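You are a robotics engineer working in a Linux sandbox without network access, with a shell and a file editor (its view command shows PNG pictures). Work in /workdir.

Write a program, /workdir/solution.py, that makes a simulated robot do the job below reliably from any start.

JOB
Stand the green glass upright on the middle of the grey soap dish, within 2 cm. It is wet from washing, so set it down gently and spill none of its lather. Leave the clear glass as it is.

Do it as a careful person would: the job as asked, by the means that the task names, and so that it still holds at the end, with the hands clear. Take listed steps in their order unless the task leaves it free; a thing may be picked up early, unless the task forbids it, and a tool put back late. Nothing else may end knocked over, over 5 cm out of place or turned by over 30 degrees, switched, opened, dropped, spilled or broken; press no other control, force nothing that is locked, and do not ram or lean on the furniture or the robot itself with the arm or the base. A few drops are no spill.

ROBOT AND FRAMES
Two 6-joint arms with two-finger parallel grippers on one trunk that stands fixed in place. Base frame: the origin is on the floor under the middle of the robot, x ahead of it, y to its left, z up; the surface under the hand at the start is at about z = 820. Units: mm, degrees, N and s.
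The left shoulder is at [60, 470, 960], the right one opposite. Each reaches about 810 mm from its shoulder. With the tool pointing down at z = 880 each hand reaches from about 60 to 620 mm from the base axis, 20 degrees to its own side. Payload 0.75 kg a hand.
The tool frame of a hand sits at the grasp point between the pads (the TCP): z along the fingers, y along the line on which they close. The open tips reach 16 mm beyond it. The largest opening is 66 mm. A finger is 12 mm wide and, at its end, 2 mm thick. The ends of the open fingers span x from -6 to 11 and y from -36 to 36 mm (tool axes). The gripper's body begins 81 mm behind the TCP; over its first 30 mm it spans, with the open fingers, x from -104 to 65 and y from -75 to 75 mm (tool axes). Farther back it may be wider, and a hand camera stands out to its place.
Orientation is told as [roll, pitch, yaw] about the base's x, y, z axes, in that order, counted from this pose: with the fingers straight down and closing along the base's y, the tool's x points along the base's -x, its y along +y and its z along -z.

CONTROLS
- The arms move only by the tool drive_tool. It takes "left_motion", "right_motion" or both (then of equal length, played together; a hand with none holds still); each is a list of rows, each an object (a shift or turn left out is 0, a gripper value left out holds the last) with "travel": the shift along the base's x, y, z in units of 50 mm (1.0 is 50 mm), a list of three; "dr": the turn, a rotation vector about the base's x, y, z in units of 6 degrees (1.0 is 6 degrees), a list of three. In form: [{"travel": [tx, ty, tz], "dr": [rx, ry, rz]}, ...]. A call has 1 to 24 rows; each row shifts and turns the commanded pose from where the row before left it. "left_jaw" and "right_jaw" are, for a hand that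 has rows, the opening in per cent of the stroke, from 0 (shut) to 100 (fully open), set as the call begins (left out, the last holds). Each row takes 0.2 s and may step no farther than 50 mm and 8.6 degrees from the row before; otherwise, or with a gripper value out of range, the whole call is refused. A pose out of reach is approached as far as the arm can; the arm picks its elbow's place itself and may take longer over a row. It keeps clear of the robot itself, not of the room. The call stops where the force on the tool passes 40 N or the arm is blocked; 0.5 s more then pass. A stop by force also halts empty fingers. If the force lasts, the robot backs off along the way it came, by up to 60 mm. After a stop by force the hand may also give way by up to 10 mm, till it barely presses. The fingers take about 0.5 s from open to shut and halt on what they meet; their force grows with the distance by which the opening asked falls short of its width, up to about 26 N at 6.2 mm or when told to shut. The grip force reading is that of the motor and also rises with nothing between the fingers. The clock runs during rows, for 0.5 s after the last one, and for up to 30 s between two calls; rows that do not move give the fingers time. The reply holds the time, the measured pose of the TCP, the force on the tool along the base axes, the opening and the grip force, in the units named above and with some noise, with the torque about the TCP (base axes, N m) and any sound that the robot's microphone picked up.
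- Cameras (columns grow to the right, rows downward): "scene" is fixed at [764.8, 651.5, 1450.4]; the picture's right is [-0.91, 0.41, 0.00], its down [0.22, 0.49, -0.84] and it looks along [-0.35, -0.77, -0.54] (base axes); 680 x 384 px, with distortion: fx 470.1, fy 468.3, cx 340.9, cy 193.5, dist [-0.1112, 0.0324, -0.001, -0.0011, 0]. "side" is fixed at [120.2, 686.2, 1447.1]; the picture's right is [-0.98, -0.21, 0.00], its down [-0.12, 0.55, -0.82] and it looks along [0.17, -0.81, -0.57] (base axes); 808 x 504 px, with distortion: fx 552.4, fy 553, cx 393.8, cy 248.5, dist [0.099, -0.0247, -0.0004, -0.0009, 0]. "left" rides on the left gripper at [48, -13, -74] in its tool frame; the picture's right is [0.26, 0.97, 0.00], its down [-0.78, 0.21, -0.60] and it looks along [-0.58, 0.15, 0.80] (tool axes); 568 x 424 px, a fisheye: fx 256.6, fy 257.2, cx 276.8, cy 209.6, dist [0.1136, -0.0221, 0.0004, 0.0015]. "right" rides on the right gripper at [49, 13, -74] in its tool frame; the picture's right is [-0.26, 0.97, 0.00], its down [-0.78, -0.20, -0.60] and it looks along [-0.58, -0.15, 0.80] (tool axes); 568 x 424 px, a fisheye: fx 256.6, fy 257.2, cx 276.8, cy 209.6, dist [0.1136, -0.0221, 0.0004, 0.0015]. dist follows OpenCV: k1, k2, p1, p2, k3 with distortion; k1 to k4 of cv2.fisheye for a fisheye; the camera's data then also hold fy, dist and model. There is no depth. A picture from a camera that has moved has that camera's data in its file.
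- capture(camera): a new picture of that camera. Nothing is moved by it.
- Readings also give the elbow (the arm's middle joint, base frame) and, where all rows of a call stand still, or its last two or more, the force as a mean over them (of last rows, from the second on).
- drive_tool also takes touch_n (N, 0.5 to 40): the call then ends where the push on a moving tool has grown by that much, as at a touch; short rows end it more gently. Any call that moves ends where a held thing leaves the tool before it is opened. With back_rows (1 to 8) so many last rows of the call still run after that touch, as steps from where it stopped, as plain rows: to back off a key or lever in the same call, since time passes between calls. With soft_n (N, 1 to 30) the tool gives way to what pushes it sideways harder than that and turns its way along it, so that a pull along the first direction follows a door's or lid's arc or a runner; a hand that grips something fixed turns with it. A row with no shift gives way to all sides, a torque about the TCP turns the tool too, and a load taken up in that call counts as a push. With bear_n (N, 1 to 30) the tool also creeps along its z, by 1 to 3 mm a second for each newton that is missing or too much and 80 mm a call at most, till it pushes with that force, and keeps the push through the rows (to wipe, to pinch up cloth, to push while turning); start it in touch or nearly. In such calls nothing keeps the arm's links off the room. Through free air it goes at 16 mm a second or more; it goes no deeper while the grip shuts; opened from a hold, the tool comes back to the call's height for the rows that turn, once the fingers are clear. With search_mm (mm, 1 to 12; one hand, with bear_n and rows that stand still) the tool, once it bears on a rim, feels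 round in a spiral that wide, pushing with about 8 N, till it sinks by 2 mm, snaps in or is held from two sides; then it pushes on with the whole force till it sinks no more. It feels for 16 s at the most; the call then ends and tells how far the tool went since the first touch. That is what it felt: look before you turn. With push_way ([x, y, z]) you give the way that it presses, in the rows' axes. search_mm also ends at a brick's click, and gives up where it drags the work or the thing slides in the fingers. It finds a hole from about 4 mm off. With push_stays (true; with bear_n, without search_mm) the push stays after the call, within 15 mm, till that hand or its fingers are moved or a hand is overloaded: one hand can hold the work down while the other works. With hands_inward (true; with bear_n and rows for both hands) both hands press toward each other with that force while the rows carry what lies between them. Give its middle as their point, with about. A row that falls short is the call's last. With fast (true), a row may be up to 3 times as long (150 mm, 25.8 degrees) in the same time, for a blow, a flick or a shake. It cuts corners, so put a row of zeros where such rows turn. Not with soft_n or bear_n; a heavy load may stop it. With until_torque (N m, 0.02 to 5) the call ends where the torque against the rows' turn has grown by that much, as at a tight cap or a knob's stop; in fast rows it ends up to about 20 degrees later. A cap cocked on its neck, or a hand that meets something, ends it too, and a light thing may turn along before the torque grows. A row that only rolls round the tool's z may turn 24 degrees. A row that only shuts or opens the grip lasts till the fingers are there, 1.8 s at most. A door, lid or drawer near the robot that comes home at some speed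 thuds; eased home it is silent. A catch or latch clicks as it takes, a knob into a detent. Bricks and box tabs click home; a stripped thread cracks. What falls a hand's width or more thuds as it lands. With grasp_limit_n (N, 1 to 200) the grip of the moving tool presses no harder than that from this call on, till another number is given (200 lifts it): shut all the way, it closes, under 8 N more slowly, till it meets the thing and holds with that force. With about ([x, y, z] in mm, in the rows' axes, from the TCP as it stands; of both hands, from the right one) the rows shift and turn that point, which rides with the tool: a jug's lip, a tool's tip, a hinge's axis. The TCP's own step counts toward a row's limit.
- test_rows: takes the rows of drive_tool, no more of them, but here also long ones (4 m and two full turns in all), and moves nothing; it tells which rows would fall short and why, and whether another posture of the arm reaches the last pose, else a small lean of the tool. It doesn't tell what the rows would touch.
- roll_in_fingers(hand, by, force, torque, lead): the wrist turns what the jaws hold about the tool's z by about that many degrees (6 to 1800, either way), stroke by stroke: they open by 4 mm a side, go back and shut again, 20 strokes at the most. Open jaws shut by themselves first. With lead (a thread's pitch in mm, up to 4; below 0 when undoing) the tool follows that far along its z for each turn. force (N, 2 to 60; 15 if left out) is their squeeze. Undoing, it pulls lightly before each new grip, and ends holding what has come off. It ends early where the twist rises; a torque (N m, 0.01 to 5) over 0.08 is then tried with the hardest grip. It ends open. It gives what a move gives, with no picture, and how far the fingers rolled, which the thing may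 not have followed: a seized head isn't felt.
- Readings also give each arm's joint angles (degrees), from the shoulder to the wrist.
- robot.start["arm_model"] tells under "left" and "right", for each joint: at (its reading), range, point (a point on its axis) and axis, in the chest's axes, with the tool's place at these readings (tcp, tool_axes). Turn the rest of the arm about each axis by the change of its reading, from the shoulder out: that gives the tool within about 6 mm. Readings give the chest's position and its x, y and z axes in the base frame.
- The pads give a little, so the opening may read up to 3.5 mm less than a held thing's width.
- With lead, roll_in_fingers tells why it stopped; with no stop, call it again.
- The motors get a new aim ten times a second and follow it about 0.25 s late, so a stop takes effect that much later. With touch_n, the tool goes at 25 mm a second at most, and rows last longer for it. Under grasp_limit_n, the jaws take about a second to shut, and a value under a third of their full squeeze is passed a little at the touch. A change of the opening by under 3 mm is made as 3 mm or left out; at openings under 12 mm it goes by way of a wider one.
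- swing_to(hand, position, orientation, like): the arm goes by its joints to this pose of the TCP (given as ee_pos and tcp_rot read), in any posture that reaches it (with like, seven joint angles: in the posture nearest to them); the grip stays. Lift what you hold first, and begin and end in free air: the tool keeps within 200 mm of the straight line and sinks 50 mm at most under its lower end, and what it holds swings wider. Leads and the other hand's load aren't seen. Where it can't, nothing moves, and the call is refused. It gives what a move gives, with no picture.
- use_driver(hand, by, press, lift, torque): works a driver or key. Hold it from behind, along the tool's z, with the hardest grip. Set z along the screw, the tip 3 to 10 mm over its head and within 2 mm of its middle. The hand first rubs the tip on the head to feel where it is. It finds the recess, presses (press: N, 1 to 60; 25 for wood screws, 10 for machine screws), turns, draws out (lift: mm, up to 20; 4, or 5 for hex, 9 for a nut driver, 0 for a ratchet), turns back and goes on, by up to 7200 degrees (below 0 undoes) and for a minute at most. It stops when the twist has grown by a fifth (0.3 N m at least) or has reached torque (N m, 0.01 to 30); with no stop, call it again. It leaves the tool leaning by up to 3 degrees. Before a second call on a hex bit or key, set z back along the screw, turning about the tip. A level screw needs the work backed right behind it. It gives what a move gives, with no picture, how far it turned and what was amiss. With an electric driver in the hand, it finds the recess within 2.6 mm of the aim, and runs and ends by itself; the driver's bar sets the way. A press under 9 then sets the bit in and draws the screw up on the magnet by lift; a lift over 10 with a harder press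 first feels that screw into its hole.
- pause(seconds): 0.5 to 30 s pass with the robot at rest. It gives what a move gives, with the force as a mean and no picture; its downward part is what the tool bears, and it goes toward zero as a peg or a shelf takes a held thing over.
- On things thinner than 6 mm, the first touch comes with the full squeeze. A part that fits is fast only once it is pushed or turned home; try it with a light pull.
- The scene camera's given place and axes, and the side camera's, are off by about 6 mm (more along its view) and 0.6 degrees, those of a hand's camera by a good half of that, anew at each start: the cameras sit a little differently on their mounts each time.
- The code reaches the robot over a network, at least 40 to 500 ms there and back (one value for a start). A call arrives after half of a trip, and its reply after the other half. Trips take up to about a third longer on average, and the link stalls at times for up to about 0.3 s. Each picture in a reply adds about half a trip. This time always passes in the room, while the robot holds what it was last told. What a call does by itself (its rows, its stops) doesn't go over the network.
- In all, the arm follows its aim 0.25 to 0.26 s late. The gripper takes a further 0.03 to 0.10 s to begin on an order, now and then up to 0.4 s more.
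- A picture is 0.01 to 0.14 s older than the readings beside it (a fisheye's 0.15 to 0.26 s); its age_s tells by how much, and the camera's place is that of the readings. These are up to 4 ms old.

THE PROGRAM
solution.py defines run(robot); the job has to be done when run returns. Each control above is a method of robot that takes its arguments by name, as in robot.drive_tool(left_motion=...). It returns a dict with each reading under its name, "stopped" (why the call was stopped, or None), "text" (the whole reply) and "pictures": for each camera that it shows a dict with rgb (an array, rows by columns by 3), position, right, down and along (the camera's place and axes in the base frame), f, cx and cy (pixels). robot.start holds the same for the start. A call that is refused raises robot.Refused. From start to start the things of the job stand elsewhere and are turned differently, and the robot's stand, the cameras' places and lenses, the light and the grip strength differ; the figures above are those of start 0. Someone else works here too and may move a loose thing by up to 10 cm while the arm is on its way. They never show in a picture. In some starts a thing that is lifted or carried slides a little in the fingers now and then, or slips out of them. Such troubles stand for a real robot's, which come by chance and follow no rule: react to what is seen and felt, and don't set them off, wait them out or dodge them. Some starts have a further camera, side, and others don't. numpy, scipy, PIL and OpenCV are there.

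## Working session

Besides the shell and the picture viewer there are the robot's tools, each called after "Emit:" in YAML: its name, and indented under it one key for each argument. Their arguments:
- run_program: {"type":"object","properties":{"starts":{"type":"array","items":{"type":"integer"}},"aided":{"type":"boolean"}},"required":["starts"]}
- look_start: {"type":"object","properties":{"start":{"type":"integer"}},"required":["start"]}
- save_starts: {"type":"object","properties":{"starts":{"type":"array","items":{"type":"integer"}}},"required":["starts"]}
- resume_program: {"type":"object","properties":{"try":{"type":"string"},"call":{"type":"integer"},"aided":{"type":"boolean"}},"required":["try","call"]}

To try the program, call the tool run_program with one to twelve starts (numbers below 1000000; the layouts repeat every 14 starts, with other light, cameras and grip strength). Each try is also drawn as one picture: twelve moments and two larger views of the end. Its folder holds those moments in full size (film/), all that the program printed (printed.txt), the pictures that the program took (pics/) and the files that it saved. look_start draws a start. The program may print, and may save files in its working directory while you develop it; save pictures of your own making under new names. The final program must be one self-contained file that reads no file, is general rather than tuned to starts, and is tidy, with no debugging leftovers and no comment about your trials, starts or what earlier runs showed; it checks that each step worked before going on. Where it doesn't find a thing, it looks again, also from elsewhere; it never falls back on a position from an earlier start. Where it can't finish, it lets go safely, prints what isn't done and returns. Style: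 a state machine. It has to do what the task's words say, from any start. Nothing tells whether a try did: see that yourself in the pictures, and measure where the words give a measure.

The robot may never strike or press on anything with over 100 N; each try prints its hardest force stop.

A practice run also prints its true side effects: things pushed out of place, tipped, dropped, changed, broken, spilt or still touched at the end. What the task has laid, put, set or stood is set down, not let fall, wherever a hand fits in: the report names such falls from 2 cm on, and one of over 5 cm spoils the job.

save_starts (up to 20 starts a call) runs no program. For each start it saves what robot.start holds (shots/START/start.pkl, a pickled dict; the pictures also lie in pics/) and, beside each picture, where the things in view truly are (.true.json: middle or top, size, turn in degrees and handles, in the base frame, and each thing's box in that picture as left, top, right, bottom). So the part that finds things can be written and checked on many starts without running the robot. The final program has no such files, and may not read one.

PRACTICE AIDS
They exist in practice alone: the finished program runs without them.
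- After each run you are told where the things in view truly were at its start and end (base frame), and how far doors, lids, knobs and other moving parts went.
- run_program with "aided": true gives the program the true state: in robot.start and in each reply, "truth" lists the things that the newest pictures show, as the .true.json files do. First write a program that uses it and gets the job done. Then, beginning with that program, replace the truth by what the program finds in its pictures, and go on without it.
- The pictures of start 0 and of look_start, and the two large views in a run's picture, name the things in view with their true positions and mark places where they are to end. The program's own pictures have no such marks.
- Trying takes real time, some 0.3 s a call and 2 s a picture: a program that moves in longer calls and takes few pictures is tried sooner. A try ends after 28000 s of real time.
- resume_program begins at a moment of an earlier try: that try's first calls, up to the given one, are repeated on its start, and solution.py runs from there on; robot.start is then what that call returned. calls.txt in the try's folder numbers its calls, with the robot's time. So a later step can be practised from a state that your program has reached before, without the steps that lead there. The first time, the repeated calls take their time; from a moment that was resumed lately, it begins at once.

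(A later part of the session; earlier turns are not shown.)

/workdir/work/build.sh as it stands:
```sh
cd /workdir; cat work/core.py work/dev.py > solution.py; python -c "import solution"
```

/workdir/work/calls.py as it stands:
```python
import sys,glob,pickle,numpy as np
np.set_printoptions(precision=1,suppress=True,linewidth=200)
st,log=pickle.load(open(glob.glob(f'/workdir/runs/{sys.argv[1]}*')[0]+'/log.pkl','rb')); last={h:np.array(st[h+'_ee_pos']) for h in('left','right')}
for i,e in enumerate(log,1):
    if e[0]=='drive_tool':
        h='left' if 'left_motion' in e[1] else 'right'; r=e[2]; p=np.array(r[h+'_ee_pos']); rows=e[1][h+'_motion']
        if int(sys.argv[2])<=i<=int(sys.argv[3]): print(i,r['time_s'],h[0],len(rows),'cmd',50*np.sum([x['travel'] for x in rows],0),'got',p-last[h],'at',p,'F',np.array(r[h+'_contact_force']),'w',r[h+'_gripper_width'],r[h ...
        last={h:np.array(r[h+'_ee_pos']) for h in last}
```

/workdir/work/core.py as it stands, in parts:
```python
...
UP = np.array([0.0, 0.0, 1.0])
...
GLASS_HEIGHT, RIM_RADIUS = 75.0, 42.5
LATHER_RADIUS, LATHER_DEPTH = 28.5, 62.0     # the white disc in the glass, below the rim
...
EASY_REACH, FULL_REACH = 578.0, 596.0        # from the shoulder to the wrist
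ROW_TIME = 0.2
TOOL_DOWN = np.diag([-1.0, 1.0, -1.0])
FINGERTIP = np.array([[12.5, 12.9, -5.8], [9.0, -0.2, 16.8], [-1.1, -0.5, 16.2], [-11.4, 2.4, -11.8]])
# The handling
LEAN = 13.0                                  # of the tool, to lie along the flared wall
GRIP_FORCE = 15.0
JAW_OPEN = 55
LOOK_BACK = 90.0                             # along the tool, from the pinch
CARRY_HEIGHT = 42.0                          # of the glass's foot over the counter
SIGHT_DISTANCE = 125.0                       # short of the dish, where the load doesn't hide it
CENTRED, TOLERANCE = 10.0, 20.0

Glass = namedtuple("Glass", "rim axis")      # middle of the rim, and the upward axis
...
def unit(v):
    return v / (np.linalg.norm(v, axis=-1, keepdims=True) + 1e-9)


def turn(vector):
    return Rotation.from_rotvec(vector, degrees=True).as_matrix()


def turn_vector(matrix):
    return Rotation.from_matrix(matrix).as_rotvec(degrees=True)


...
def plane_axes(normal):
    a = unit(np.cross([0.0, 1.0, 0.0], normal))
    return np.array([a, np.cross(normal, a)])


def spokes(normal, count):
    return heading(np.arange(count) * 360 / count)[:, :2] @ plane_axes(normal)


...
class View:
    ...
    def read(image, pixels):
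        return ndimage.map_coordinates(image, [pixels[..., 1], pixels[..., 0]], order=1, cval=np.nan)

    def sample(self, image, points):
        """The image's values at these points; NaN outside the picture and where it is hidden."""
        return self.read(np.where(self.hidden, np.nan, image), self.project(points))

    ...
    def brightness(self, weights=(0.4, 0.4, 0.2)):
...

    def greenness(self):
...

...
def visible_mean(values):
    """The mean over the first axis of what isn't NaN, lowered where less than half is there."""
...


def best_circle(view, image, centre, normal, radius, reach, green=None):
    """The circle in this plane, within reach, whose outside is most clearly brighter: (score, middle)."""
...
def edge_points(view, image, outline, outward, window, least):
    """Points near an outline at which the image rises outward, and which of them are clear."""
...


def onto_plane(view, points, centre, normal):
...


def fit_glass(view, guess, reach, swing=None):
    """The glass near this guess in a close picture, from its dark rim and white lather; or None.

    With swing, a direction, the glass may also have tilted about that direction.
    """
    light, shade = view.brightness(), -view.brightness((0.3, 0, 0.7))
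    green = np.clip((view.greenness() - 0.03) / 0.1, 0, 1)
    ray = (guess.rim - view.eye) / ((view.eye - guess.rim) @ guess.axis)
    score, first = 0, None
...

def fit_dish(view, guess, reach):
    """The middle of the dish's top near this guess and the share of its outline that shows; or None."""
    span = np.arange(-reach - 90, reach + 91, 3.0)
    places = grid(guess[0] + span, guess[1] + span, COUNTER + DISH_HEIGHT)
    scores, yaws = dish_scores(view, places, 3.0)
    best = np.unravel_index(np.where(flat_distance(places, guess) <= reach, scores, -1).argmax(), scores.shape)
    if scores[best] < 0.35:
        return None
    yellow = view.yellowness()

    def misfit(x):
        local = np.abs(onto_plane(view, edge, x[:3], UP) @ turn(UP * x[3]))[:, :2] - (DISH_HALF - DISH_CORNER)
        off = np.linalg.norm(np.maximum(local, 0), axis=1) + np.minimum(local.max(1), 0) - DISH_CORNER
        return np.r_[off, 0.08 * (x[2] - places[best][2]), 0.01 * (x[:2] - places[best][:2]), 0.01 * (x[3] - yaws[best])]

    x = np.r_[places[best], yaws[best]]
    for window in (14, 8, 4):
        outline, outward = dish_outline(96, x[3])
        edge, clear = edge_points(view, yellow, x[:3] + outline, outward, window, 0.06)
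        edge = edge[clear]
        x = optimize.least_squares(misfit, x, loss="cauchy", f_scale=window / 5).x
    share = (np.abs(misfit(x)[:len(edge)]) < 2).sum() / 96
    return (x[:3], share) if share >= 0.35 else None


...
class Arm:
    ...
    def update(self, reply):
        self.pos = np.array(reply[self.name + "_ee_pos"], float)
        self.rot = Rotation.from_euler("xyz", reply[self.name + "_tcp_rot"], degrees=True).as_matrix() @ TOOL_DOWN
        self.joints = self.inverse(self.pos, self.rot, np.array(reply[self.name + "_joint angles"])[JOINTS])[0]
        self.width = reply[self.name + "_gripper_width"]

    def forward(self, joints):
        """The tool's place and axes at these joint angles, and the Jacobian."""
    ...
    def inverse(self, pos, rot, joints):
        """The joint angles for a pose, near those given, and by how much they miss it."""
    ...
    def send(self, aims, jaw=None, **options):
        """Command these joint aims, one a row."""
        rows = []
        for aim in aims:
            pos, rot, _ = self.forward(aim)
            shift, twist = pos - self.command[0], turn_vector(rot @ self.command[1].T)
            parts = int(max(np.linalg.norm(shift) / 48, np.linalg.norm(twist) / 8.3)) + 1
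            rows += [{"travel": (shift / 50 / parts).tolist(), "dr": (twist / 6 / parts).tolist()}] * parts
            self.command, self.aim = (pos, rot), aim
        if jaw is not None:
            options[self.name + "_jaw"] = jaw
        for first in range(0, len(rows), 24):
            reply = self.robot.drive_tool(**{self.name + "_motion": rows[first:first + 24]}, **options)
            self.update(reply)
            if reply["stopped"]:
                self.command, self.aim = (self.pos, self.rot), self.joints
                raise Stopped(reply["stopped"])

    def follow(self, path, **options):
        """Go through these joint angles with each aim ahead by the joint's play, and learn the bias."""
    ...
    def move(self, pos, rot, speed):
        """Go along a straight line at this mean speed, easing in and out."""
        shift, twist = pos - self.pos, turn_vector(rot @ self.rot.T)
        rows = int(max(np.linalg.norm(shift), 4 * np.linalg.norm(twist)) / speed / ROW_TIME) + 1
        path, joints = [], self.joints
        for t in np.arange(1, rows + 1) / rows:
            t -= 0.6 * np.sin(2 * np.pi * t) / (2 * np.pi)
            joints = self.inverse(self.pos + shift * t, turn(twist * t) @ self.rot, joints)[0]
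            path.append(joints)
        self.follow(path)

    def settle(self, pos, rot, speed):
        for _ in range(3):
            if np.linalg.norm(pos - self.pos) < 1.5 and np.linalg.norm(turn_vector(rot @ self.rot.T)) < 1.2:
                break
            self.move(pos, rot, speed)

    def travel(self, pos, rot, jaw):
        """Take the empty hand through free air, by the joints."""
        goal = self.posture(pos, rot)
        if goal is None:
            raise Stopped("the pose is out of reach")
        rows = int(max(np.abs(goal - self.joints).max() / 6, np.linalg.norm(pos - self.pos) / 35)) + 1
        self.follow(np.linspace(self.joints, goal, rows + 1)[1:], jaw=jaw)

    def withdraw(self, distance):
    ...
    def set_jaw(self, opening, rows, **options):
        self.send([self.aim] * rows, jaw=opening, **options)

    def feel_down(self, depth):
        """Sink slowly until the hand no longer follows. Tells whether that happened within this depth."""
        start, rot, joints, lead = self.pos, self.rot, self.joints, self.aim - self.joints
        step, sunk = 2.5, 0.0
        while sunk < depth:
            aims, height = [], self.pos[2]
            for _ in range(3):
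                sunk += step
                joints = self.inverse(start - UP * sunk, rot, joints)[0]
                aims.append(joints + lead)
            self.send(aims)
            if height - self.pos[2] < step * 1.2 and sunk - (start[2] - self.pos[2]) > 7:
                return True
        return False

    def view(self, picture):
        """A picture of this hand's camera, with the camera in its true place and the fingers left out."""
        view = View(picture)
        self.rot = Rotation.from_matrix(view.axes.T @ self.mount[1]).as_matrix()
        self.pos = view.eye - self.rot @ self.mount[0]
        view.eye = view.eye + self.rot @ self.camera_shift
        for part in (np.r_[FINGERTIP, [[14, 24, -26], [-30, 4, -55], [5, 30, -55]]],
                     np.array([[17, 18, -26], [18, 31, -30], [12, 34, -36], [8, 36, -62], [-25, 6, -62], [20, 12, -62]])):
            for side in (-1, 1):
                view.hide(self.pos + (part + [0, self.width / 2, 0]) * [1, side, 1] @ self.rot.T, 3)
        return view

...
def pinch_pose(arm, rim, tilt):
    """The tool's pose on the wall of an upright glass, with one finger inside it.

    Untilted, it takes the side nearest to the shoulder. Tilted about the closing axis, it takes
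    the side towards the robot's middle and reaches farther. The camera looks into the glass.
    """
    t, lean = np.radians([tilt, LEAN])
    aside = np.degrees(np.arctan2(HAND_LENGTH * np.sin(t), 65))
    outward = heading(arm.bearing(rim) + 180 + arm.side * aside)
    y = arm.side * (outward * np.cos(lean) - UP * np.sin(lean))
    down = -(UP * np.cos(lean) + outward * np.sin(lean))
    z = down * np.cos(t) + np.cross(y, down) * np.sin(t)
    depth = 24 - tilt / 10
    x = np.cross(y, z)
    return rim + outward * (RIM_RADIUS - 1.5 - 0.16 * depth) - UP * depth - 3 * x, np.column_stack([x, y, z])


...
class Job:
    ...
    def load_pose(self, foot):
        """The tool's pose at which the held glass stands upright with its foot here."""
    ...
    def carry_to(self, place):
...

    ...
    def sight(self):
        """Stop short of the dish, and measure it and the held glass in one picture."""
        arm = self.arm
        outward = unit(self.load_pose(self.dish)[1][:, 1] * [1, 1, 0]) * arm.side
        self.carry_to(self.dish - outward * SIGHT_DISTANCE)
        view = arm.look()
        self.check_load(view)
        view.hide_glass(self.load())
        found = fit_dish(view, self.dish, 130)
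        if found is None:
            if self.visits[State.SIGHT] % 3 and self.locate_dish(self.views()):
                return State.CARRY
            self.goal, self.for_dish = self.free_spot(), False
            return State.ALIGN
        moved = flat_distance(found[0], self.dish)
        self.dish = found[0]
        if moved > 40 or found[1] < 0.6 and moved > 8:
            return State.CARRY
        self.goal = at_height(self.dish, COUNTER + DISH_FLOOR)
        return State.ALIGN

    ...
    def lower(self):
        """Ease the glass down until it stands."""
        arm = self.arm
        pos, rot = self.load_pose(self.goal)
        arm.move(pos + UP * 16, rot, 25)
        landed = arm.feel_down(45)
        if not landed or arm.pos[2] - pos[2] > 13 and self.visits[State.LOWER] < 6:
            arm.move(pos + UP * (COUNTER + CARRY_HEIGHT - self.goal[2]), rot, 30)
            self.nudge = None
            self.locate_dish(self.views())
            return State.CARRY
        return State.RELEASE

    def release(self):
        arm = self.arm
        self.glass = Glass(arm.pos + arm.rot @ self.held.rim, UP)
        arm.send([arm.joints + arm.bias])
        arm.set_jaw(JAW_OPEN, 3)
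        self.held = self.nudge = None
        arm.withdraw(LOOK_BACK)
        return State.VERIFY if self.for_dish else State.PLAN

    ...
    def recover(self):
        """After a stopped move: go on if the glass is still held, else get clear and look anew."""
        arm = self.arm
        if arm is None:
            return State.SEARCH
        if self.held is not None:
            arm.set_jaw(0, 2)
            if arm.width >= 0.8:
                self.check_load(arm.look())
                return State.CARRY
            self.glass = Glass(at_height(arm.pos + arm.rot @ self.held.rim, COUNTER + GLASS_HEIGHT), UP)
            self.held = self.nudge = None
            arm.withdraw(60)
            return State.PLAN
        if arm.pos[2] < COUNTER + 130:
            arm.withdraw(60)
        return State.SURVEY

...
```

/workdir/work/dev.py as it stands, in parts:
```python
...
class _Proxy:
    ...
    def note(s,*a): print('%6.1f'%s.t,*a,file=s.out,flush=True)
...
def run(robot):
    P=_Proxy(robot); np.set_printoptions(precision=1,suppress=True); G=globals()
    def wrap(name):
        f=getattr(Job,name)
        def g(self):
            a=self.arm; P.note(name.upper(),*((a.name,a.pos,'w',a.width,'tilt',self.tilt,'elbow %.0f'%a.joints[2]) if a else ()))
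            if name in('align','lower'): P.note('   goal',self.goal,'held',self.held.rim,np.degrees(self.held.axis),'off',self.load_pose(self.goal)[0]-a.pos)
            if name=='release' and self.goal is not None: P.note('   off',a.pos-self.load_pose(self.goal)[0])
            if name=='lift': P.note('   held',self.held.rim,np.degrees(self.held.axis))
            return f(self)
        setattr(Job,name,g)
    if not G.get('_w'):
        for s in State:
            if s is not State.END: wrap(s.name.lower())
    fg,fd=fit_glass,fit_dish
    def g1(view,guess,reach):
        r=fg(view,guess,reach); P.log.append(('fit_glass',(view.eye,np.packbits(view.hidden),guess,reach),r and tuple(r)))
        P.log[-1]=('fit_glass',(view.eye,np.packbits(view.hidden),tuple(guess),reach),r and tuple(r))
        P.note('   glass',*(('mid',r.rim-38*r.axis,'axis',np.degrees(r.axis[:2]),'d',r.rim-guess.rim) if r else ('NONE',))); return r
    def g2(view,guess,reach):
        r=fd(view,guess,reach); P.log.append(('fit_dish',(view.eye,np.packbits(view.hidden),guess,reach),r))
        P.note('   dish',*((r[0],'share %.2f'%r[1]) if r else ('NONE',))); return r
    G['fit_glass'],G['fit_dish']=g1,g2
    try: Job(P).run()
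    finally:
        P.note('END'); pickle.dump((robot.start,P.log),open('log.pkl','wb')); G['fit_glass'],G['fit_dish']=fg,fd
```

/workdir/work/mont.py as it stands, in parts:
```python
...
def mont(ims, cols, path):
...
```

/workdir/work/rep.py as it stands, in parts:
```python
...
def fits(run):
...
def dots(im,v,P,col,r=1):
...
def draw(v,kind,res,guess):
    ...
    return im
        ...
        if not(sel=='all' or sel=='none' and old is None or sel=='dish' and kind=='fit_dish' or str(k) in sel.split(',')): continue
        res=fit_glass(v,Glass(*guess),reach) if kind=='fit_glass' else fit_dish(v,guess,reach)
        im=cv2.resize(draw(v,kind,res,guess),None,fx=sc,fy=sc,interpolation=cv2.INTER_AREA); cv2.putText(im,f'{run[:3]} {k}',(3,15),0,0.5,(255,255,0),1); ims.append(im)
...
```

View /workdir/start0/pics/000_scene.png

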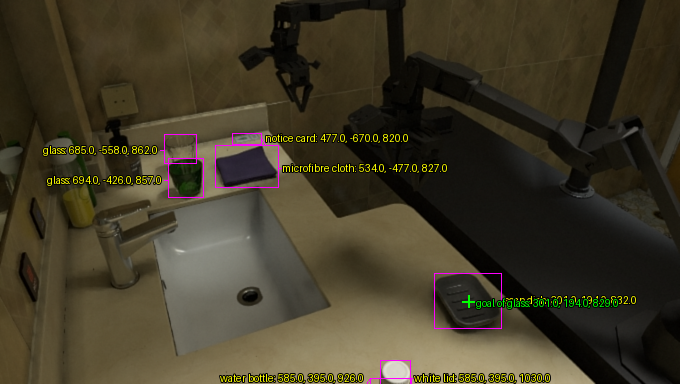

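```bash
cd /workdir/work; python calls.py 014 20 28 | cut -c1-170; python calls.py 014 50 58 | cut -c1-170
python - <<'EOF'
import re
s=open('core.py').read()
def rep(a,b,n=1):
    global s
    assert s.count(a)>=1,a
    if n==1: assert s.count(a)==1,a
    s=s.replace(a,b)
rep('LEAN = 13.0 ','LEAN = 12.0 ')
rep('SIGHT_DISTANCE = 125.0 ','SIGHT_DISTANCE = 105.0 ')
rep('CENTRED, TOLERANCE = 10.0, 20.0','CENTRED, TOLERANCE = 13.0, 20.0')
rep('''        self.width = reply[self.name + "_gripper_width"]
''','''        self.width = reply[self.name + "_gripper_width"]
        self.push = reply[self.name + "_contact_force"][2]
''')
rep('''        for first in range(0, len(rows), 24):
            reply = self.robot.drive_tool(**{self.name + "_motion": rows[first:first + 24]}, **options)
''','''        for batch in np.array_split(rows, -(-len(rows) // MOST_ROWS)):
            reply = self.robot.drive_tool(**{self.name + "_motion": list(batch)}, **options)
''')
rep('ROW_TIME = 0.2\n','ROW_TIME, MOST_ROWS = 0.2, 24\n')
rep('''        rows = int(max(np.linalg.norm(shift), 4 * np.linalg.norm(twist)) / speed / ROW_TIME) + 1
''','''        rows = min(int(max(np.linalg.norm(shift), 4 * np.linalg.norm(twist)) / speed / ROW_TIME) + 1, MOST_ROWS - 1)
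''')
rep('''            path.append(joints)
        self.follow(path)
''','''            path.append(joints)
        self.follow(path + [joints])
''')
rep('''        for _ in range(3):
            if np.linalg.norm(pos - self.pos) < 1.5 and np.linalg.norm(turn_vector(rot @ self.rot.T)) < 1.2:
''','''        for _ in range(2):
            if np.linalg.norm(pos - self.pos) < 2.5 and np.linalg.norm(turn_vector(rot @ self.rot.T)) < 1.5:
''')
rep('''        self.follow(np.linspace(self.joints, goal, rows + 1)[1:], jaw=jaw)
''','''        self.follow([*np.linspace(self.joints, goal, rows + 1)[1:], goal, goal], jaw=jaw)
''')
rep('''        self.send([self.aim] * rows, jaw=opening, **options)
''','''        """Open or shut the fingers, with the arm at ease in the middle of its play."""
        self.send([self.joints + self.bias] * rows, jaw=opening, **options)
''')
a=s.index('    def feel_down'); b=s.index('    def view(self, picture)')
s=s[:a]+'''    def feel_down(self, depth):
        """Sink in small steps until something bears the hand. Tells whether that happened within this depth."""
        start, rot, joints, lead = self.pos, self.rot, self.joints, self.aim - self.joints
        free = self.push
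        for sunk in np.arange(4, depth, 4):
            aims = []
            for z in (sunk - 2, sunk):
                joints = self.inverse(start - UP * z, rot, joints)[0]
                aims.append(joints + lead)
            self.send(aims)
            if self.push - free > TOUCH_FORCE or sunk - (start[2] - self.pos[2]) > 9:
                return True
            free = min(free, self.push)
        return False

'''+s[b:]
rep('GRIP_FORCE = 15.0\n','GRIP_FORCE, TOUCH_FORCE = 15.0, 6.0\n')
rep('''        outward = unit(self.load_pose(self.dish)[1][:, 1] * [1, 1, 0]) * arm.side
        self.carry_to(self.dish - outward * SIGHT_DISTANCE)
''','''        x, y, _ = unit(self.load_pose(self.dish)[1].T * [1, 1, 0])
        self.carry_to(self.dish - y * arm.side * SIGHT_DISTANCE + x * 15)
''')
rep('arm.move(pos + UP * 16, rot, 25)\n        landed = arm.feel_down(45)','arm.move(pos + UP * 18, rot, 25)\n        landed = arm.feel_down(45)')
rep('''        arm.send([arm.joints + arm.bias])
        arm.set_jaw(JAW_OPEN, 3)''','''        arm.set_jaw(0, 2)
        arm.set_jaw(JAW_OPEN, 3)''')
rep('(RIM_RADIUS - 1.5 - 0.16 * depth)','(RIM_RADIUS - 2.5 - 0.16 * depth)')
open('core.py','w').write(s)
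d=open('dev.py').read()
d=d.replace('def g1(view,guess,reach):\n        r=fg(view,guess,reach); P.log.append((\'fit_glass\',(view.eye,np.packbits(view.hidden),guess,reach),r and tuple(r)))\n        P.log[-1]=(\'fit_glass\',(view.eye,np.packbits(view.hidden),tuple(guess),reach),r and tuple(r))','def g1(view,guess,reach,swing=None):\n        r=fg(view,guess,reach,swing); P.log.append((\'fit_glass\',(view.eye,np.packbits(view.hidden),tuple(guess),reach),r and tuple(r)))')
open('dev.py','w').write(d)
r=open('rep.py').read()
r=r.replace("res=fit_glass(v,Glass(*guess),reach) if","res=fit_glass(v,Glass(*guess),reach,arm.rot[:,1] if arm.width<15 else None) if")
open('rep.py','w').write(r)
EOF
grep -n "def g1" -A3 dev.py
cat > t9.py <<'EOF'
from rep import *
for run in sys.argv[1:]:
  for k,kind,v,guess,reach,old,tr,arm in fits(run):
    if kind!='fit_glass' or arm.width<15: continue
    t0=time.time(); r=fit_glass(v,Glass(*guess),reach); dt=time.time()-t0
    T=[t for t in tr if t['name']=='glass' and t['size'][2]==75]
    print(k,reach,'%.1fs'%dt,'NONE' if r is None else (np.degrees(r.axis[:2]),T and r.rim-38*r.axis-T[0]['centre']),'old',old and (np.degrees(old[1][:2]),T and old[0]-38*old[1]-T[0]['centre']))
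EOF
python t9.py 014 | sed 's/array//g' | head -30
```

```text
20 20.5 r 1 cmd [ 2.6 -1.4  5.4] got [2.9 0.4 6.9] at [ 649.6 -406.1  916.6] F [ -2.1  -0.1 -10.9] w 2.8 12.7 
21 21.2 r 1 cmd [-1.1 -1.8 -6.7] got [ 0.5 -1.5 -2.4] at [ 650.1 -407.6  914.2] F [34.2  3.5 -0.3] w 2.8 12.9 
22 23.2 r 6 cmd [ -1.7   0.  -51.1] got [ -0.7   0.  -21.6] at [ 649.4 -407.6  892.6] F [4.2 1.1 5. ] w 2.8 13.0 
23 24.3 r 3 cmd [-0.  -0.  -7.5] got [-0.1  0.1 -8. ] at [ 649.3 -407.5  884.6] F [4.6 1.6 4.8] w 2.8 12.8 
24 25.5 r 3 cmd [-0.  -0.  -7.5] got [ 0.9 -0.4 -7.3] at [ 650.2 -407.9  877.3] F [3.8 1.4 4.7] w 2.8 12.5 
25 26.7 r 3 cmd [-0.  -0.  -7.5] got [ 0.   0.  -5.5] at [ 650.2 -407.9  871.8] F [1.3 0.1 7.2] w 2.8 13.2 
26 27.8 r 3 cmd [-0.  -0.  -7.5] got [ 1.6  0.1 -2.1] at [ 651.8 -407.8  869.7] F [16.   2.7 14.5] w 2.8 13.2 
27 28.6 r 1 cmd [ 5.3 -0.3 22.6] got [ 0.7 -0.1  0.4] at [ 652.5 -407.9  870.1] F [22.9  2.4  2.6] w 2.8 12.6 
28 29.9 r 3 cmd [0. 0. 0.] got [-0.3 -1.  -0.4] at [ 652.2 -408.9  869.7] F [17.5  2.1  1.5] w 36.8 0.0 55
50 53.7 r 1 cmd [3.3 1.6 5.4] got [-0.1  1.8  0.4] at [371.5 -69.6 910.3] F [13.4 18.2 -3.9] w 2.8 11.8 
51 54.4 r 1 cmd [ 2.2 -1.6  1.3] got [ 0.7 -3.4  0.1] at [372.2 -73.  910.4] F [ -3.2  -1.6 -10.1] w 2.8 11.7 
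52 56.0 r 5 cmd [ -4.9   1.3 -48. ] got [  0.6   2.4 -22.1] at [372.8 -70.6 888.3] F [1.1 1.  5.2] w 2.8 11.2 
53 57.2 r 3 cmd [-0.  -0.1 -7.5] got [ 0.2  0.3 -8.3] at [373.  -70.3 880. ] F [2.6 2.2 5.1] w 2.8 11.1 
54 58.3 r 3 cmd [-0.  -0.1 -7.5] got [-0.7 -0.2 -8.6] at [372.3 -70.5 871.4] F [ 1.6 -0.3  3.9] w 2.8 11.1 
55 59.5 r 3 cmd [-0.  -0.1 -7.5] got [ 0.4  1.5 -2.5] at [372.7 -69.  868.9] F [ 3.3  4.8 12.3] w 2.8 11.6 
56 60.7 r 3 cmd [-0.  -0.1 -7.5] got [ 0.8  1.3 -0.5] at [373.5 -67.7 868.4] F [ 0.8  0.3 16.3] w 2.8 11.5 
57 61.5 r 1 cmd [ 3.9  5.  23.5] got [0.  0.1 0.1] at [373.5 -67.6 868.5] F [ 1.7  3.5 -2. ] w 2.8 11.8 
58 62.8 r 3 cmd [0. 0. 0.] got [0.  0.  0.2] at [373.5 -67.6 868.7] F [ 1.9  3.2 -3. ] w 36.8 0.1 55
35:    def g1(view,guess,reach,swing=None):
36-        r=fg(view,guess,reach,swing); P.log.append(('fit_glass',(view.eye,np.packbits(view.hidden),tuple(guess),reach),r and tuple(r)))
37-        P.note('   glass',*(('mid',r.rim-38*r.axis,'axis',np.degrees(r.axis[:2]),'d',r.rim-guess.rim) if r else ('NONE',))); return r
38-    def g2(view,guess,reach):
3 35 0.1s (([-1.6,  0.9]), ([  5.9, -10.8,  -6.3])) old (([-1.5,  0.7]), ([  5.8, -10.7,  -6.1]))
7 25 0.1s (([-1.1,  1.4]), ([-0.3,  1. , -2.7])) old (([-1.1,  1.5]), ([-0.3,  1.1, -2.7]))
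11 25 0.1s (([-1.3,  1.1]), ([-0.4, -0.1,  0.1])) old (([-1.2,  1. ]), ([-0.5,  0. ,  0.2]))
31 35 0.1s (([-1.2,  1.3]), ([-0.1, -1. , -2.8])) old (([-1.2,  1.3]), ([-0.1, -1.1, -2.8]))
35 25 0.1s (([-1.4,  1.3]), ([-0.3,  0.7, -2.6])) old (([-1.4,  1.4]), ([-0.4,  0.7, -2.6]))
62 35 0.1s (([0.9, 3.1]), ([ -3.5, -10.8,  -3.9])) old (([1. , 3.1]), ([ -3.6, -10.7,  -3.8]))
66 25 0.1s (([2.5, 1.8]), ([-0. ,  1.4,  0.8])) old (([3.5, 0.8]), ([-0.7,  2. ,  0.4]))
71 25 0.1s (([2. , 2.3]), ([0.7, 1. , 1.9])) old (([2.1, 2.1]), ([0.6, 1. , 1.9]))
116 60 0.2s (([1.3, 2.5]), ([-9.2, -2.8,  5.3])) old (([0.9, 2.5]), ([-8.1, -3.9,  2.7]))
120 35 0.1s (([1.5, 2. ]), ([-3. , -1.5, -9.8])) old (([1.4, 2.1]), ([-2.9, -1.5, -9.9]))
124 25 0.1s (([1.7, 2.2]), ([ 0.5,  1.8, -1.3])) old (([ 3.9, -0.7]), ([-0.8,  3.6, -3.3]))
129 25 0.1s NONE old (([0.9, 2.1]), ([1.9, 0.2, 0.6]))
166 35 0.1s (([1.7, 2.1]), ([-3. ,  2.8,  0.8])) old (([1.7, 2.1]), ([-3. ,  2.8,  0.8]))
170 25 0.1s (([2. , 2.4]), ([0.7, 1.3, 1.4])) old (([2.5, 2.5]), ([0.5, 1.4, 1.5]))
193 35 0.1s (([1.5, 2.4]), ([-3.1,  0.2, -1. ])) old (([1.6, 2.4]), ([-3.1,  0.2, -1. ]))
197 25 0.1s (([2.3, 2.5]), ([0.4, 0.3, 0.5])) old (([1.8, 2.3]), ([0.8, 0.3, 0.4]))
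217 35 0.1s (([1.9, 2.3]), ([-3.4,  1. , -1.7])) old (([1.9, 2.3]), ([-3.4,  1. , -1.7]))
221 25 0.1s (([2.1, 2.3]), ([0.9, 0.9, 0.9])) old (([2.1, 2.3]), ([0.9, 0.9, 0.9]))
243 35 0.1s (([1.3, 2.2]), ([-3.5, -0.2, -1.9])) old (([1.3, 2.2]), ([-3.5, -0.3, -1.9]))
247 25 0.1s (([2.2, 2.1]), ([1.3, 1.1, 0.2])) old (([2.1, 2.1]), ([1.4, 1.1, 0.2]))
251 25 0.1s (([1.3, 2. ]), ([ 1.1, -0.1,  1.6])) old (([1.4, 2.1]), ([ 1.1, -0.1,  1.6]))
272 35 0.1s (([1.7, 2.4]), ([-3.4,  0.9, -0.3])) old (([1.7, 2.4]), ([-3.4,  0.9, -0.3]))
276 25 0.1s (([1.5, 2.3]), ([1.3, 1.2, 0.5])) old (([1.6, 2.2]), ([1.2, 1.2, 0.6]))
298 35 0.1s (([1.5, 2.7]), ([-2.4, -0. ,  0.5])) old (([1.6, 2.7]), ([-2.5, -0. ,  0.6]))
302 25 0.1s (([1.9, 2.3]), ([1. , 1.1, 1.1])) old (([2.5, 2.2]), ([0.4, 1. , 1.2]))
324 35 0.1s (([1.2, 2.5]), ([-3.3, -0.6, -1.5])) old (([1.2, 2.5]), ([-3.3, -0.5, -1.5]))
328 25 0.1s (([2.1, 2.2]), ([0.2, 1.5, 0.1])) old (([1.8, 2.2]), ([0.5, 1.4, 0. ]))
```

```bash
cd /workdir/work; python rep.py 014 124,129,170 1.0; sh build.sh
```

```text
3
```

View /workdir/work/o.png

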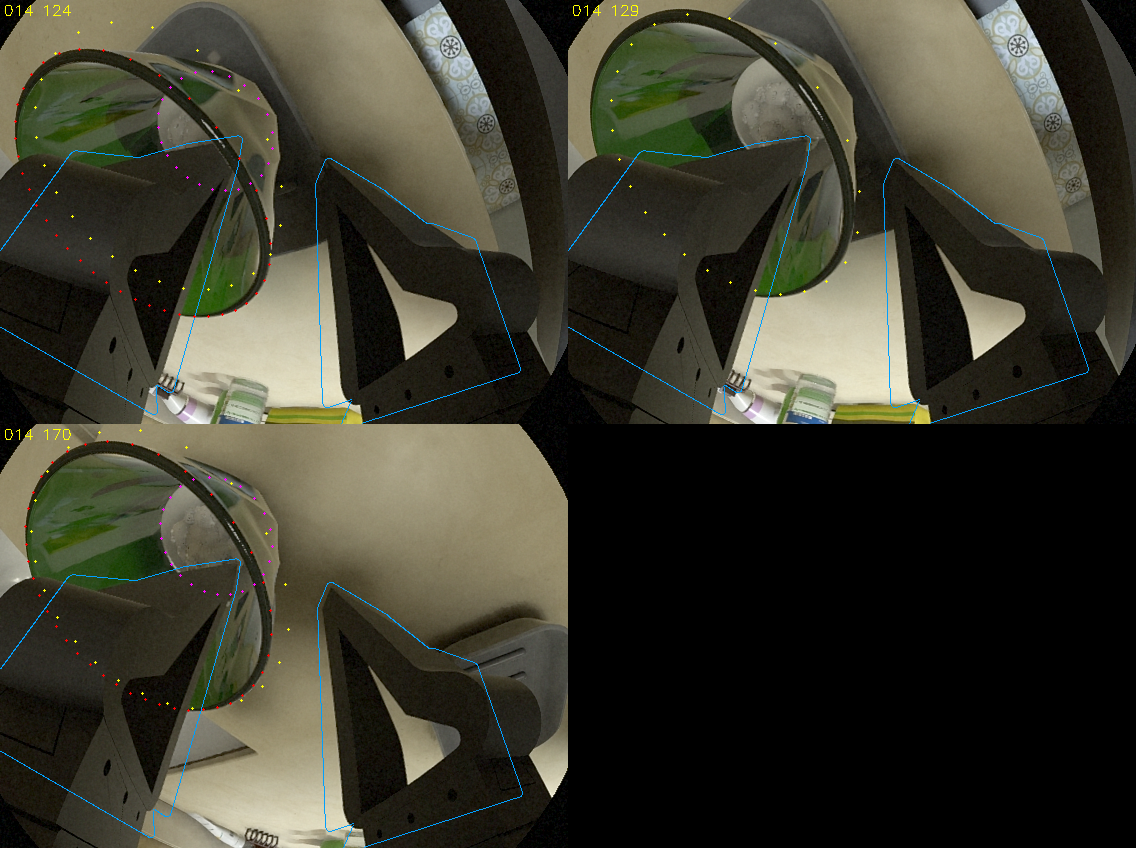

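```bash
cd /workdir/work; cat > t10.py <<'EOF'
from rep import *
import core
run=sys.argv[1]; K=[int(x) for x in sys.argv[2].split(',')]
ims=[]
for k,kind,v,guess,reach,old,tr,arm in fits(run):
    if k not in K or kind!='fit_glass': continue
    bc,ep=core.best_circle,core.edge_points; ls=optimize.least_squares; E=[]
    def b(*a):
        r=bc(*a); print('  circle',a[4],'%.2f'%r[0],r[1],np.degrees(a[3][:2])); return r
    def e(*a):
        r=ep(*a); E.append(r[0][r[1]]); print('  edges',r[1].sum()); return r
    def l(*a,**kw):
        r=ls(*a,**kw); print('  x',r.x); return r
    core.best_circle,core.edge_points,optimize.least_squares=b,e,l
    r=fit_glass(v,Glass(*guess),reach,arm.rot[:,1] if arm.width<15 else None); print(k,r)
    core.best_circle,core.edge_points,optimize.least_squares=bc,ep,ls
    im=draw(v,kind,r,guess)
    for P,c in zip(E,[(0,255,255),(0,0,255),(255,128,0),(255,255,255)]): dots(im,v,P,c,1)
    ims.append(cv2.resize(im,None,fx=1.5,fy=1.5))
mont(ims,2,'o.png')
EOF
python t10.py 014 129
```

```text
  circle 42.5 0.41 [290.6 172.4 924.1] [ 3.9 -0.7]
  circle 42.5 0.49 [294.5 167.1 920.7] [ 3.9 -0.7]
  circle 42.5 0.54 [296.4 164.7 917.6] [ 3.9 -0.7]
  circle 42.5 0.52 [302.3 161.4 914.1] [ 3.9 -0.7]
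  circle 42.5 0.59 [306.1 156.1 910.8] [ 3.9 -0.7]
  circle 42.5 0.72 [307.  150.8 907.7] [ 3.9 -0.7]
  circle 42.5 0.64 [307.9 151.5 904.6] [ 3.9 -0.7]
  circle 42.5 0.61 [321.8 143.2 900.5] [ 3.9 -0.7]
  circle 42.5 0.56 [322.6 139.9 897.4] [ 3.9 -0.7]
  circle 42.5 0.60 [331.5 135.6 893.8] [ 3.9 -0.7]
  circle 42.5 0.53 [334.4 131.2 890.5] [ 3.9 -0.7]
  circle 42.5 0.63 [333.3 165.9 888. ] [ 3.9 -0.7]
  circle 42.5 0.76 [331.2 168.6 885.2] [ 3.9 -0.7]
  circle 42.5 0.66 [332.1 169.3 882.1] [ 3.9 -0.7]
  circle 42.5 0.55 [329.  170.  879.3] [ 3.9 -0.7]
  edges 40
  x [331.5 168.9 887.1  -7.3   5.8]
  edges 33
  circle 28.5 0.44 [331.1 155.5 825.9] [-3.3  5.1]
  edges 36
  x [328.1 167.9 892.7  -4.5  10.9]
  edges 32
  x [328.  167.1 893.5  -4.1  10.6]
129 None
```

View /workdir/work/o.png

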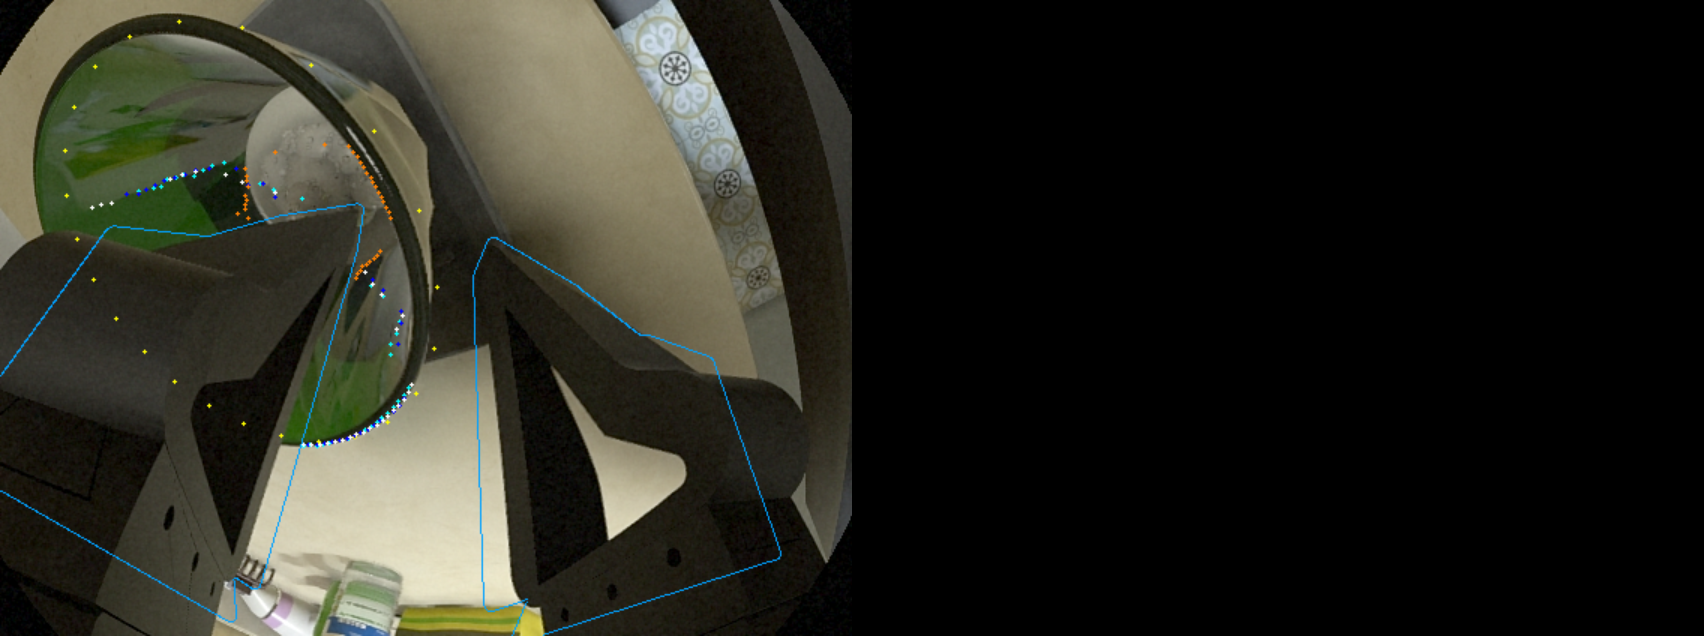

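```bash
cd /workdir/work; python - <<'EOF'
s=open('core.py').read()
a=s.index('def fit_glass'); b=s.index('def fit_dish')
s=s[:a]+'''def refine_glass(view, first):
    """Fit a glass to the edges of its rim and lather: (how much of the rim shows as a dark band, glass)."""
    light, shade = view.brightness(), -view.brightness((0.3, 0, 0.7))

    def circle_edge(image, centre, normal, radius, window):
        ring = spokes(normal, 90)
        points, clear = edge_points(view, image, centre + ring * radius, ring, window, 0.13)
        return points[clear]

    def off_circle(points, centre, normal, radius):
        return np.linalg.norm(onto_plane(view, points, centre, normal), axis=1) - radius

    def glass_of(x):
        return Glass(x[:3], unit(first.axis + np.radians(x[3:]) @ plane_axes(first.axis)))

    def misfit(x):
        rim, axis = glass_of(x)
        return np.r_[off_circle(rim_edge, rim, axis, RIM_RADIUS), 0.06 * x[3:], 0.02 * (rim - first.rim),
                     0.4 * off_circle(lather_edge, rim - axis * LATHER_DEPTH, axis, LATHER_RADIUS)]

    x, lather_edge = np.r_[first.rim, 0, 0], np.zeros((0, 3))
    for window in (2.5, 2, 1.5):
        rim, axis = glass_of(x)
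        rim_edge = circle_edge(light, rim, axis, RIM_RADIUS, window)
        if window == 2:
            score, lather = best_circle(view, shade, rim - axis * LATHER_DEPTH, axis, LATHER_RADIUS, 9)
            if score > 0.35:
                lather_edge = circle_edge(shade, lather, axis, LATHER_RADIUS, 2.5)
        x = optimize.least_squares(misfit, x, loss="cauchy", f_scale=0.5).x
    glass = glass_of(x)
    outside, band, inside = (view.sample(light, glass.rim + spokes(glass.axis, 90) * (RIM_RADIUS + step))
                             for step in (1.5, -1.0, -5.0))
    close = (np.abs(off_circle(rim_edge, *glass, RIM_RADIUS)) < 0.7).sum() / max(np.isfinite(band).sum(), 40)
    return close * visible_mean(0.5 + np.clip((np.minimum(outside, inside) - band) / 0.3, 0, 0.5)), glass


def fit_glass(view, guess, reach, swing=None):
    """The glass near this guess in a close picture, from its dark rim and white lather; or None.

    With swing, a direction, the glass may also have tilted about that direction.
    """
    light, green = view.brightness(), np.clip((view.greenness() - 0.03) / 0.1, 0, 1)
    ray = (guess.rim - view.eye) / ((view.eye - guess.rim) @ guess.axis)
    axes = [guess.axis] if swing is None else [turn(swing * angle) @ guess.axis for angle in range(-21, 22, 7)]
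    circles = []
    for axis in axes:
        for depth in range(-21, 22, 3):
            score, rim = best_circle(view, light, guess.rim + ray * depth, axis, RIM_RADIUS, reach, green)
            circles.append((score, Glass(rim, axis)))
    circles.sort(key=lambda circle: -circle[0])
    fits = [refine_glass(view, first) for score, first in circles[:6] if score > 0.4]
    quality, glass = max(fits, key=lambda fit: fit[0], default=(0, None))
    view.quality = quality
    return glass if quality > 0.35 else None


'''+s[b:]
open('core.py','w').write(s)
EOF
sed -i "s/print(k,reach,'%.1fs'%dt,/print(k,reach,'%.1fs q%.2f'%(dt,v.quality),/; s/or arm.width<15: continue/: continue/; s/r=fit_glass(v,Glass(\*guess),reach);/r=fit_glass(v,Glass(*guess),reach,arm.rot[:,1] if arm.width<15 else None);/" t9.py; python t9.py 014 | sed 's/array//g'
```

```text
3 35 0.3s q0.94 (([-1.7,  1. ]), ([  6. , -10.9,  -6.4])) old (([-1.5,  0.7]), ([  5.8, -10.7,  -6.1]))
7 25 0.3s q0.84 (([-1. ,  1.4]), ([-0.3,  1. , -2.7])) old (([-1.1,  1.5]), ([-0.3,  1.1, -2.7]))
11 25 0.3s q0.86 (([-1.4,  1.3]), ([-0.3, -0.3,  0.1])) old (([-1.2,  1. ]), ([-0.5,  0. ,  0.2]))
18 18 0.6s q0.69 (([-2.6, -0.4]), ([-2.1,  0.7, -1.2])) old None
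31 35 0.2s q0.87 (([-1.3,  1.3]), ([-0. , -1.1, -3. ])) old (([-1.2,  1.3]), ([-0.1, -1.1, -2.8]))
35 25 0.2s q0.92 (([-1.5,  1.5]), ([-0.3,  0.6, -2.6])) old (([-1.4,  1.4]), ([-0.4,  0.7, -2.6]))
42 18 0.6s q0.66 (([-0.9, -0.9]), ([-1.6, -0.1, -0.4])) old (([-0.9, -1.5]), ([-2. ,  0.1, -0.2]))
46 18 0.6s q0.63 (([ 1. , -2.8]), ([-2.1,  1.2, -0.5])) old (([ 0.5, -2.8]), ([-1.4,  1.8, -1.1]))
62 35 0.2s q0.88 (([0.8, 3.2]), ([ -3.4, -10.9,  -4. ])) old (([1. , 3.1]), ([ -3.6, -10.7,  -3.8]))
66 25 0.3s q0.86 (([2.5, 1.8]), ([-0. ,  1.4,  0.8])) old (([3.5, 0.8]), ([-0.7,  2. ,  0.4]))
71 25 0.3s q0.93 (([2. , 2.3]), ([0.7, 1. , 1.9])) old (([2.1, 2.1]), ([0.6, 1. , 1.9]))
77 18 0.6s q0.87 (([0.8, 3.5]), ([0.2, 2.1, 1.6])) old (([1.2, 3.4]), ([-0.4,  2.7,  2.2]))
80 18 0.6s q0.84 (([0.5, 3.7]), ([-0.1,  2.1,  0.9])) old (([0.8, 3.8]), ([-0.6,  2.5,  1.3]))
99 18 0.7s q0.33 NONE old None
116 60 0.4s q0.80 (([1.3, 2.5]), ([-9.2, -2.8,  5.3])) old (([0.9, 2.5]), ([-8.1, -3.9,  2.7]))
120 35 0.3s q0.87 (([1.5, 2. ]), ([-3. , -1.4, -9.8])) old (([1.4, 2.1]), ([-2.9, -1.5, -9.9]))
124 25 0.4s q0.84 (([1.7, 2.2]), ([ 0.5,  1.8, -1.3])) old (([ 3.9, -0.7]), ([-0.8,  3.6, -3.3]))
129 25 0.3s q0.79 (([1.7, 2.7]), ([1.3, 0.1, 0.6])) old (([0.9, 2.1]), ([1.9, 0.2, 0.6]))
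134 18 0.7s q0.73 (([1.1, 2.2]), ([-3.2,  4.2,  3. ])) old (([0.9, 1. ]), ([-3.6,  5.6,  4.4]))
153 18 0.7s q0.29 NONE old None
166 35 0.3s q0.91 (([1.7, 2.1]), ([-3. ,  2.8,  0.8])) old (([1.7, 2.1]), ([-3. ,  2.8,  0.8]))
170 25 0.3s q0.91 (([1.9, 2.3]), ([0.7, 1.3, 1.4])) old (([2.5, 2.5]), ([0.5, 1.4, 1.5]))
177 18 0.6s q0.86 (([1.6, 4.5]), ([-0.8,  3.6,  3.4])) old (([1.5, 4.6]), ([-0.8,  3.6,  3.4]))
180 18 0.6s q0.86 (([0.8, 3.8]), ([0.3, 1.9, 1.5])) old (([1.1, 4.1]), ([-0.4,  2.3,  1.9]))
193 35 0.3s q0.91 (([1.5, 2.4]), ([-3. ,  0.2, -1.1])) old (([1.6, 2.4]), ([-3.1,  0.2, -1. ]))
197 25 0.2s q0.91 (([2.2, 2.3]), ([0.5, 0.3, 0.5])) old (([1.8, 2.3]), ([0.8, 0.3, 0.4]))
202 18 0.6s q0.87 (([1.1, 3.3]), ([0.1, 1.4, 1.4])) old (([1.2, 3.5]), ([-0.1,  1.5,  1.5]))
205 18 0.6s q0.89 (([0.8, 3.7]), ([1.1, 1.3, 1.6])) old (([1. , 4.1]), ([0.9, 1.4, 1.6]))
217 35 0.2s q0.90 (([1.9, 2.3]), ([-3.4,  1. , -1.7])) old (([1.9, 2.3]), ([-3.4,  1. , -1.7]))
221 25 0.2s q0.88 (([1.9, 2.4]), ([1.1, 0.8, 0.8])) old (([2.1, 2.3]), ([0.9, 0.9, 0.9]))
227 18 0.6s q0.85 (([1.2, 4.4]), ([-0.6,  2.9,  2.3])) old (([1.1, 4.4]), ([-0.4,  2.8,  2.2]))
230 18 0.6s q0.88 (([1.2, 3.6]), ([1. , 2.1, 1.5])) old (([1.3, 3.7]), ([0.9, 2.2, 1.6]))
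243 35 0.3s q0.90 (([1.3, 2.2]), ([-3.4, -0.3, -1.9])) old (([1.3, 2.2]), ([-3.5, -0.3, -1.9]))
247 25 0.3s q0.93 (([1.8, 2.1]), ([1.6, 1.1, 0.2])) old (([2.1, 2.1]), ([1.4, 1.1, 0.2]))
251 25 0.3s q0.95 (([1.9, 2.3]), ([ 0.6, -0.1,  1.7])) old (([1.4, 2.1]), ([ 1.1, -0.1,  1.6]))
257 18 0.6s q0.84 (([1.4, 4.4]), ([-0.6,  2.4,  2.2])) old (([1.4, 4.5]), ([-0.6,  2.5,  2.3]))
260 18 0.6s q0.87 (([0.6, 3.4]), ([-0.3,  2.6,  1.6])) old (([0.4, 3.3]), ([-0.1,  2.5,  1.5]))
272 35 0.2s q0.90 (([1.6, 2.4]), ([-3.3,  0.9, -0.3])) old (([1.7, 2.4]), ([-3.4,  0.9, -0.3]))
276 25 0.3s q0.91 (([1.8, 2.2]), ([0.9, 1.3, 0.6])) old (([1.6, 2.2]), ([1.2, 1.2, 0.6]))
283 18 0.6s q0.84 (([0.8, 3.5]), ([0.2, 2.4, 1.4])) old (([1.7, 4.2]), ([-1. ,  3.1,  2.1]))
286 18 0.6s q0.82 (([0.7, 3.5]), ([0.2, 2.7, 1.4])) old (([1.7, 4.3]), ([-1.2,  3.4,  2.1]))
298 35 0.2s q0.91 (([1.4, 2.7]), ([-2.4, -0.1,  0.4])) old (([1.6, 2.7]), ([-2.5, -0. ,  0.6]))
302 25 0.2s q0.91 (([1.9, 2.3]), ([1. , 1.1, 1.1])) old (([2.5, 2.2]), ([0.4, 1. , 1.2]))
309 18 0.6s q0.85 (([0.5, 3.5]), ([0.3, 1.7, 1.6])) old (([1.2, 3.8]), ([-0.7,  2.7,  2.6]))
312 18 0.6s q0.89 (([0.6, 3.7]), ([1.4, 0.7, 2.2])) old (([0.6, 3.7]), ([1.5, 0.7, 2.1]))
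324 35 0.2s q0.89 (([1.2, 2.5]), ([-3.3, -0.6, -1.5])) old (([1.2, 2.5]), ([-3.3, -0.5, -1.5]))
328 25 0.3s q0.90 (([2. , 2.2]), ([0.3, 1.5, 0.1])) old (([1.8, 2.2]), ([0.5, 1.4, 0. ]))
334 18 0.6s q0.86 (([1.1, 3.9]), ([0.2, 1.5, 1.7])) old (([1. , 3.9]), ([0.2, 1.7, 1.8]))
337 18 0.7s q0.87 (([1. , 3.7]), ([-0.1,  2.5,  1.5])) old (([1.9, 4. ]), ([-1.2,  3.5,  2.5]))
```

```bash
cd /workdir/work; python - <<'EOF'
s=open('core.py').read()
s=s.replace("    view.quality = quality\n    return glass if quality > 0.35 else None","    return glass if quality > 0.45 else None")
open('core.py','w').write(s)
d=open('dev.py').read()
d=d.replace("    fg,fd=fit_glass,fit_dish\n","    fg,fd,rg=fit_glass,fit_dish,refine_glass; Q=[0]\n    def g0(*a):\n        r=rg(*a); Q.append(r[0]); return r\n    G['refine_glass']=g0\n")
d=d.replace("        r=fg(view,guess,reach,swing);","        Q[:]=[0]; r=fg(view,guess,reach,swing);")
d=d.replace("P.note('   glass',","P.note('   glass q%.2f'%max(Q),")
d=d.replace("G['fit_glass'],G['fit_dish']=fg,fd","G['fit_glass'],G['fit_dish'],G['refine_glass']=fg,fd,rg")
open('dev.py','w').write(d)
EOF
sh build.sh
```

```text
(no output)
```

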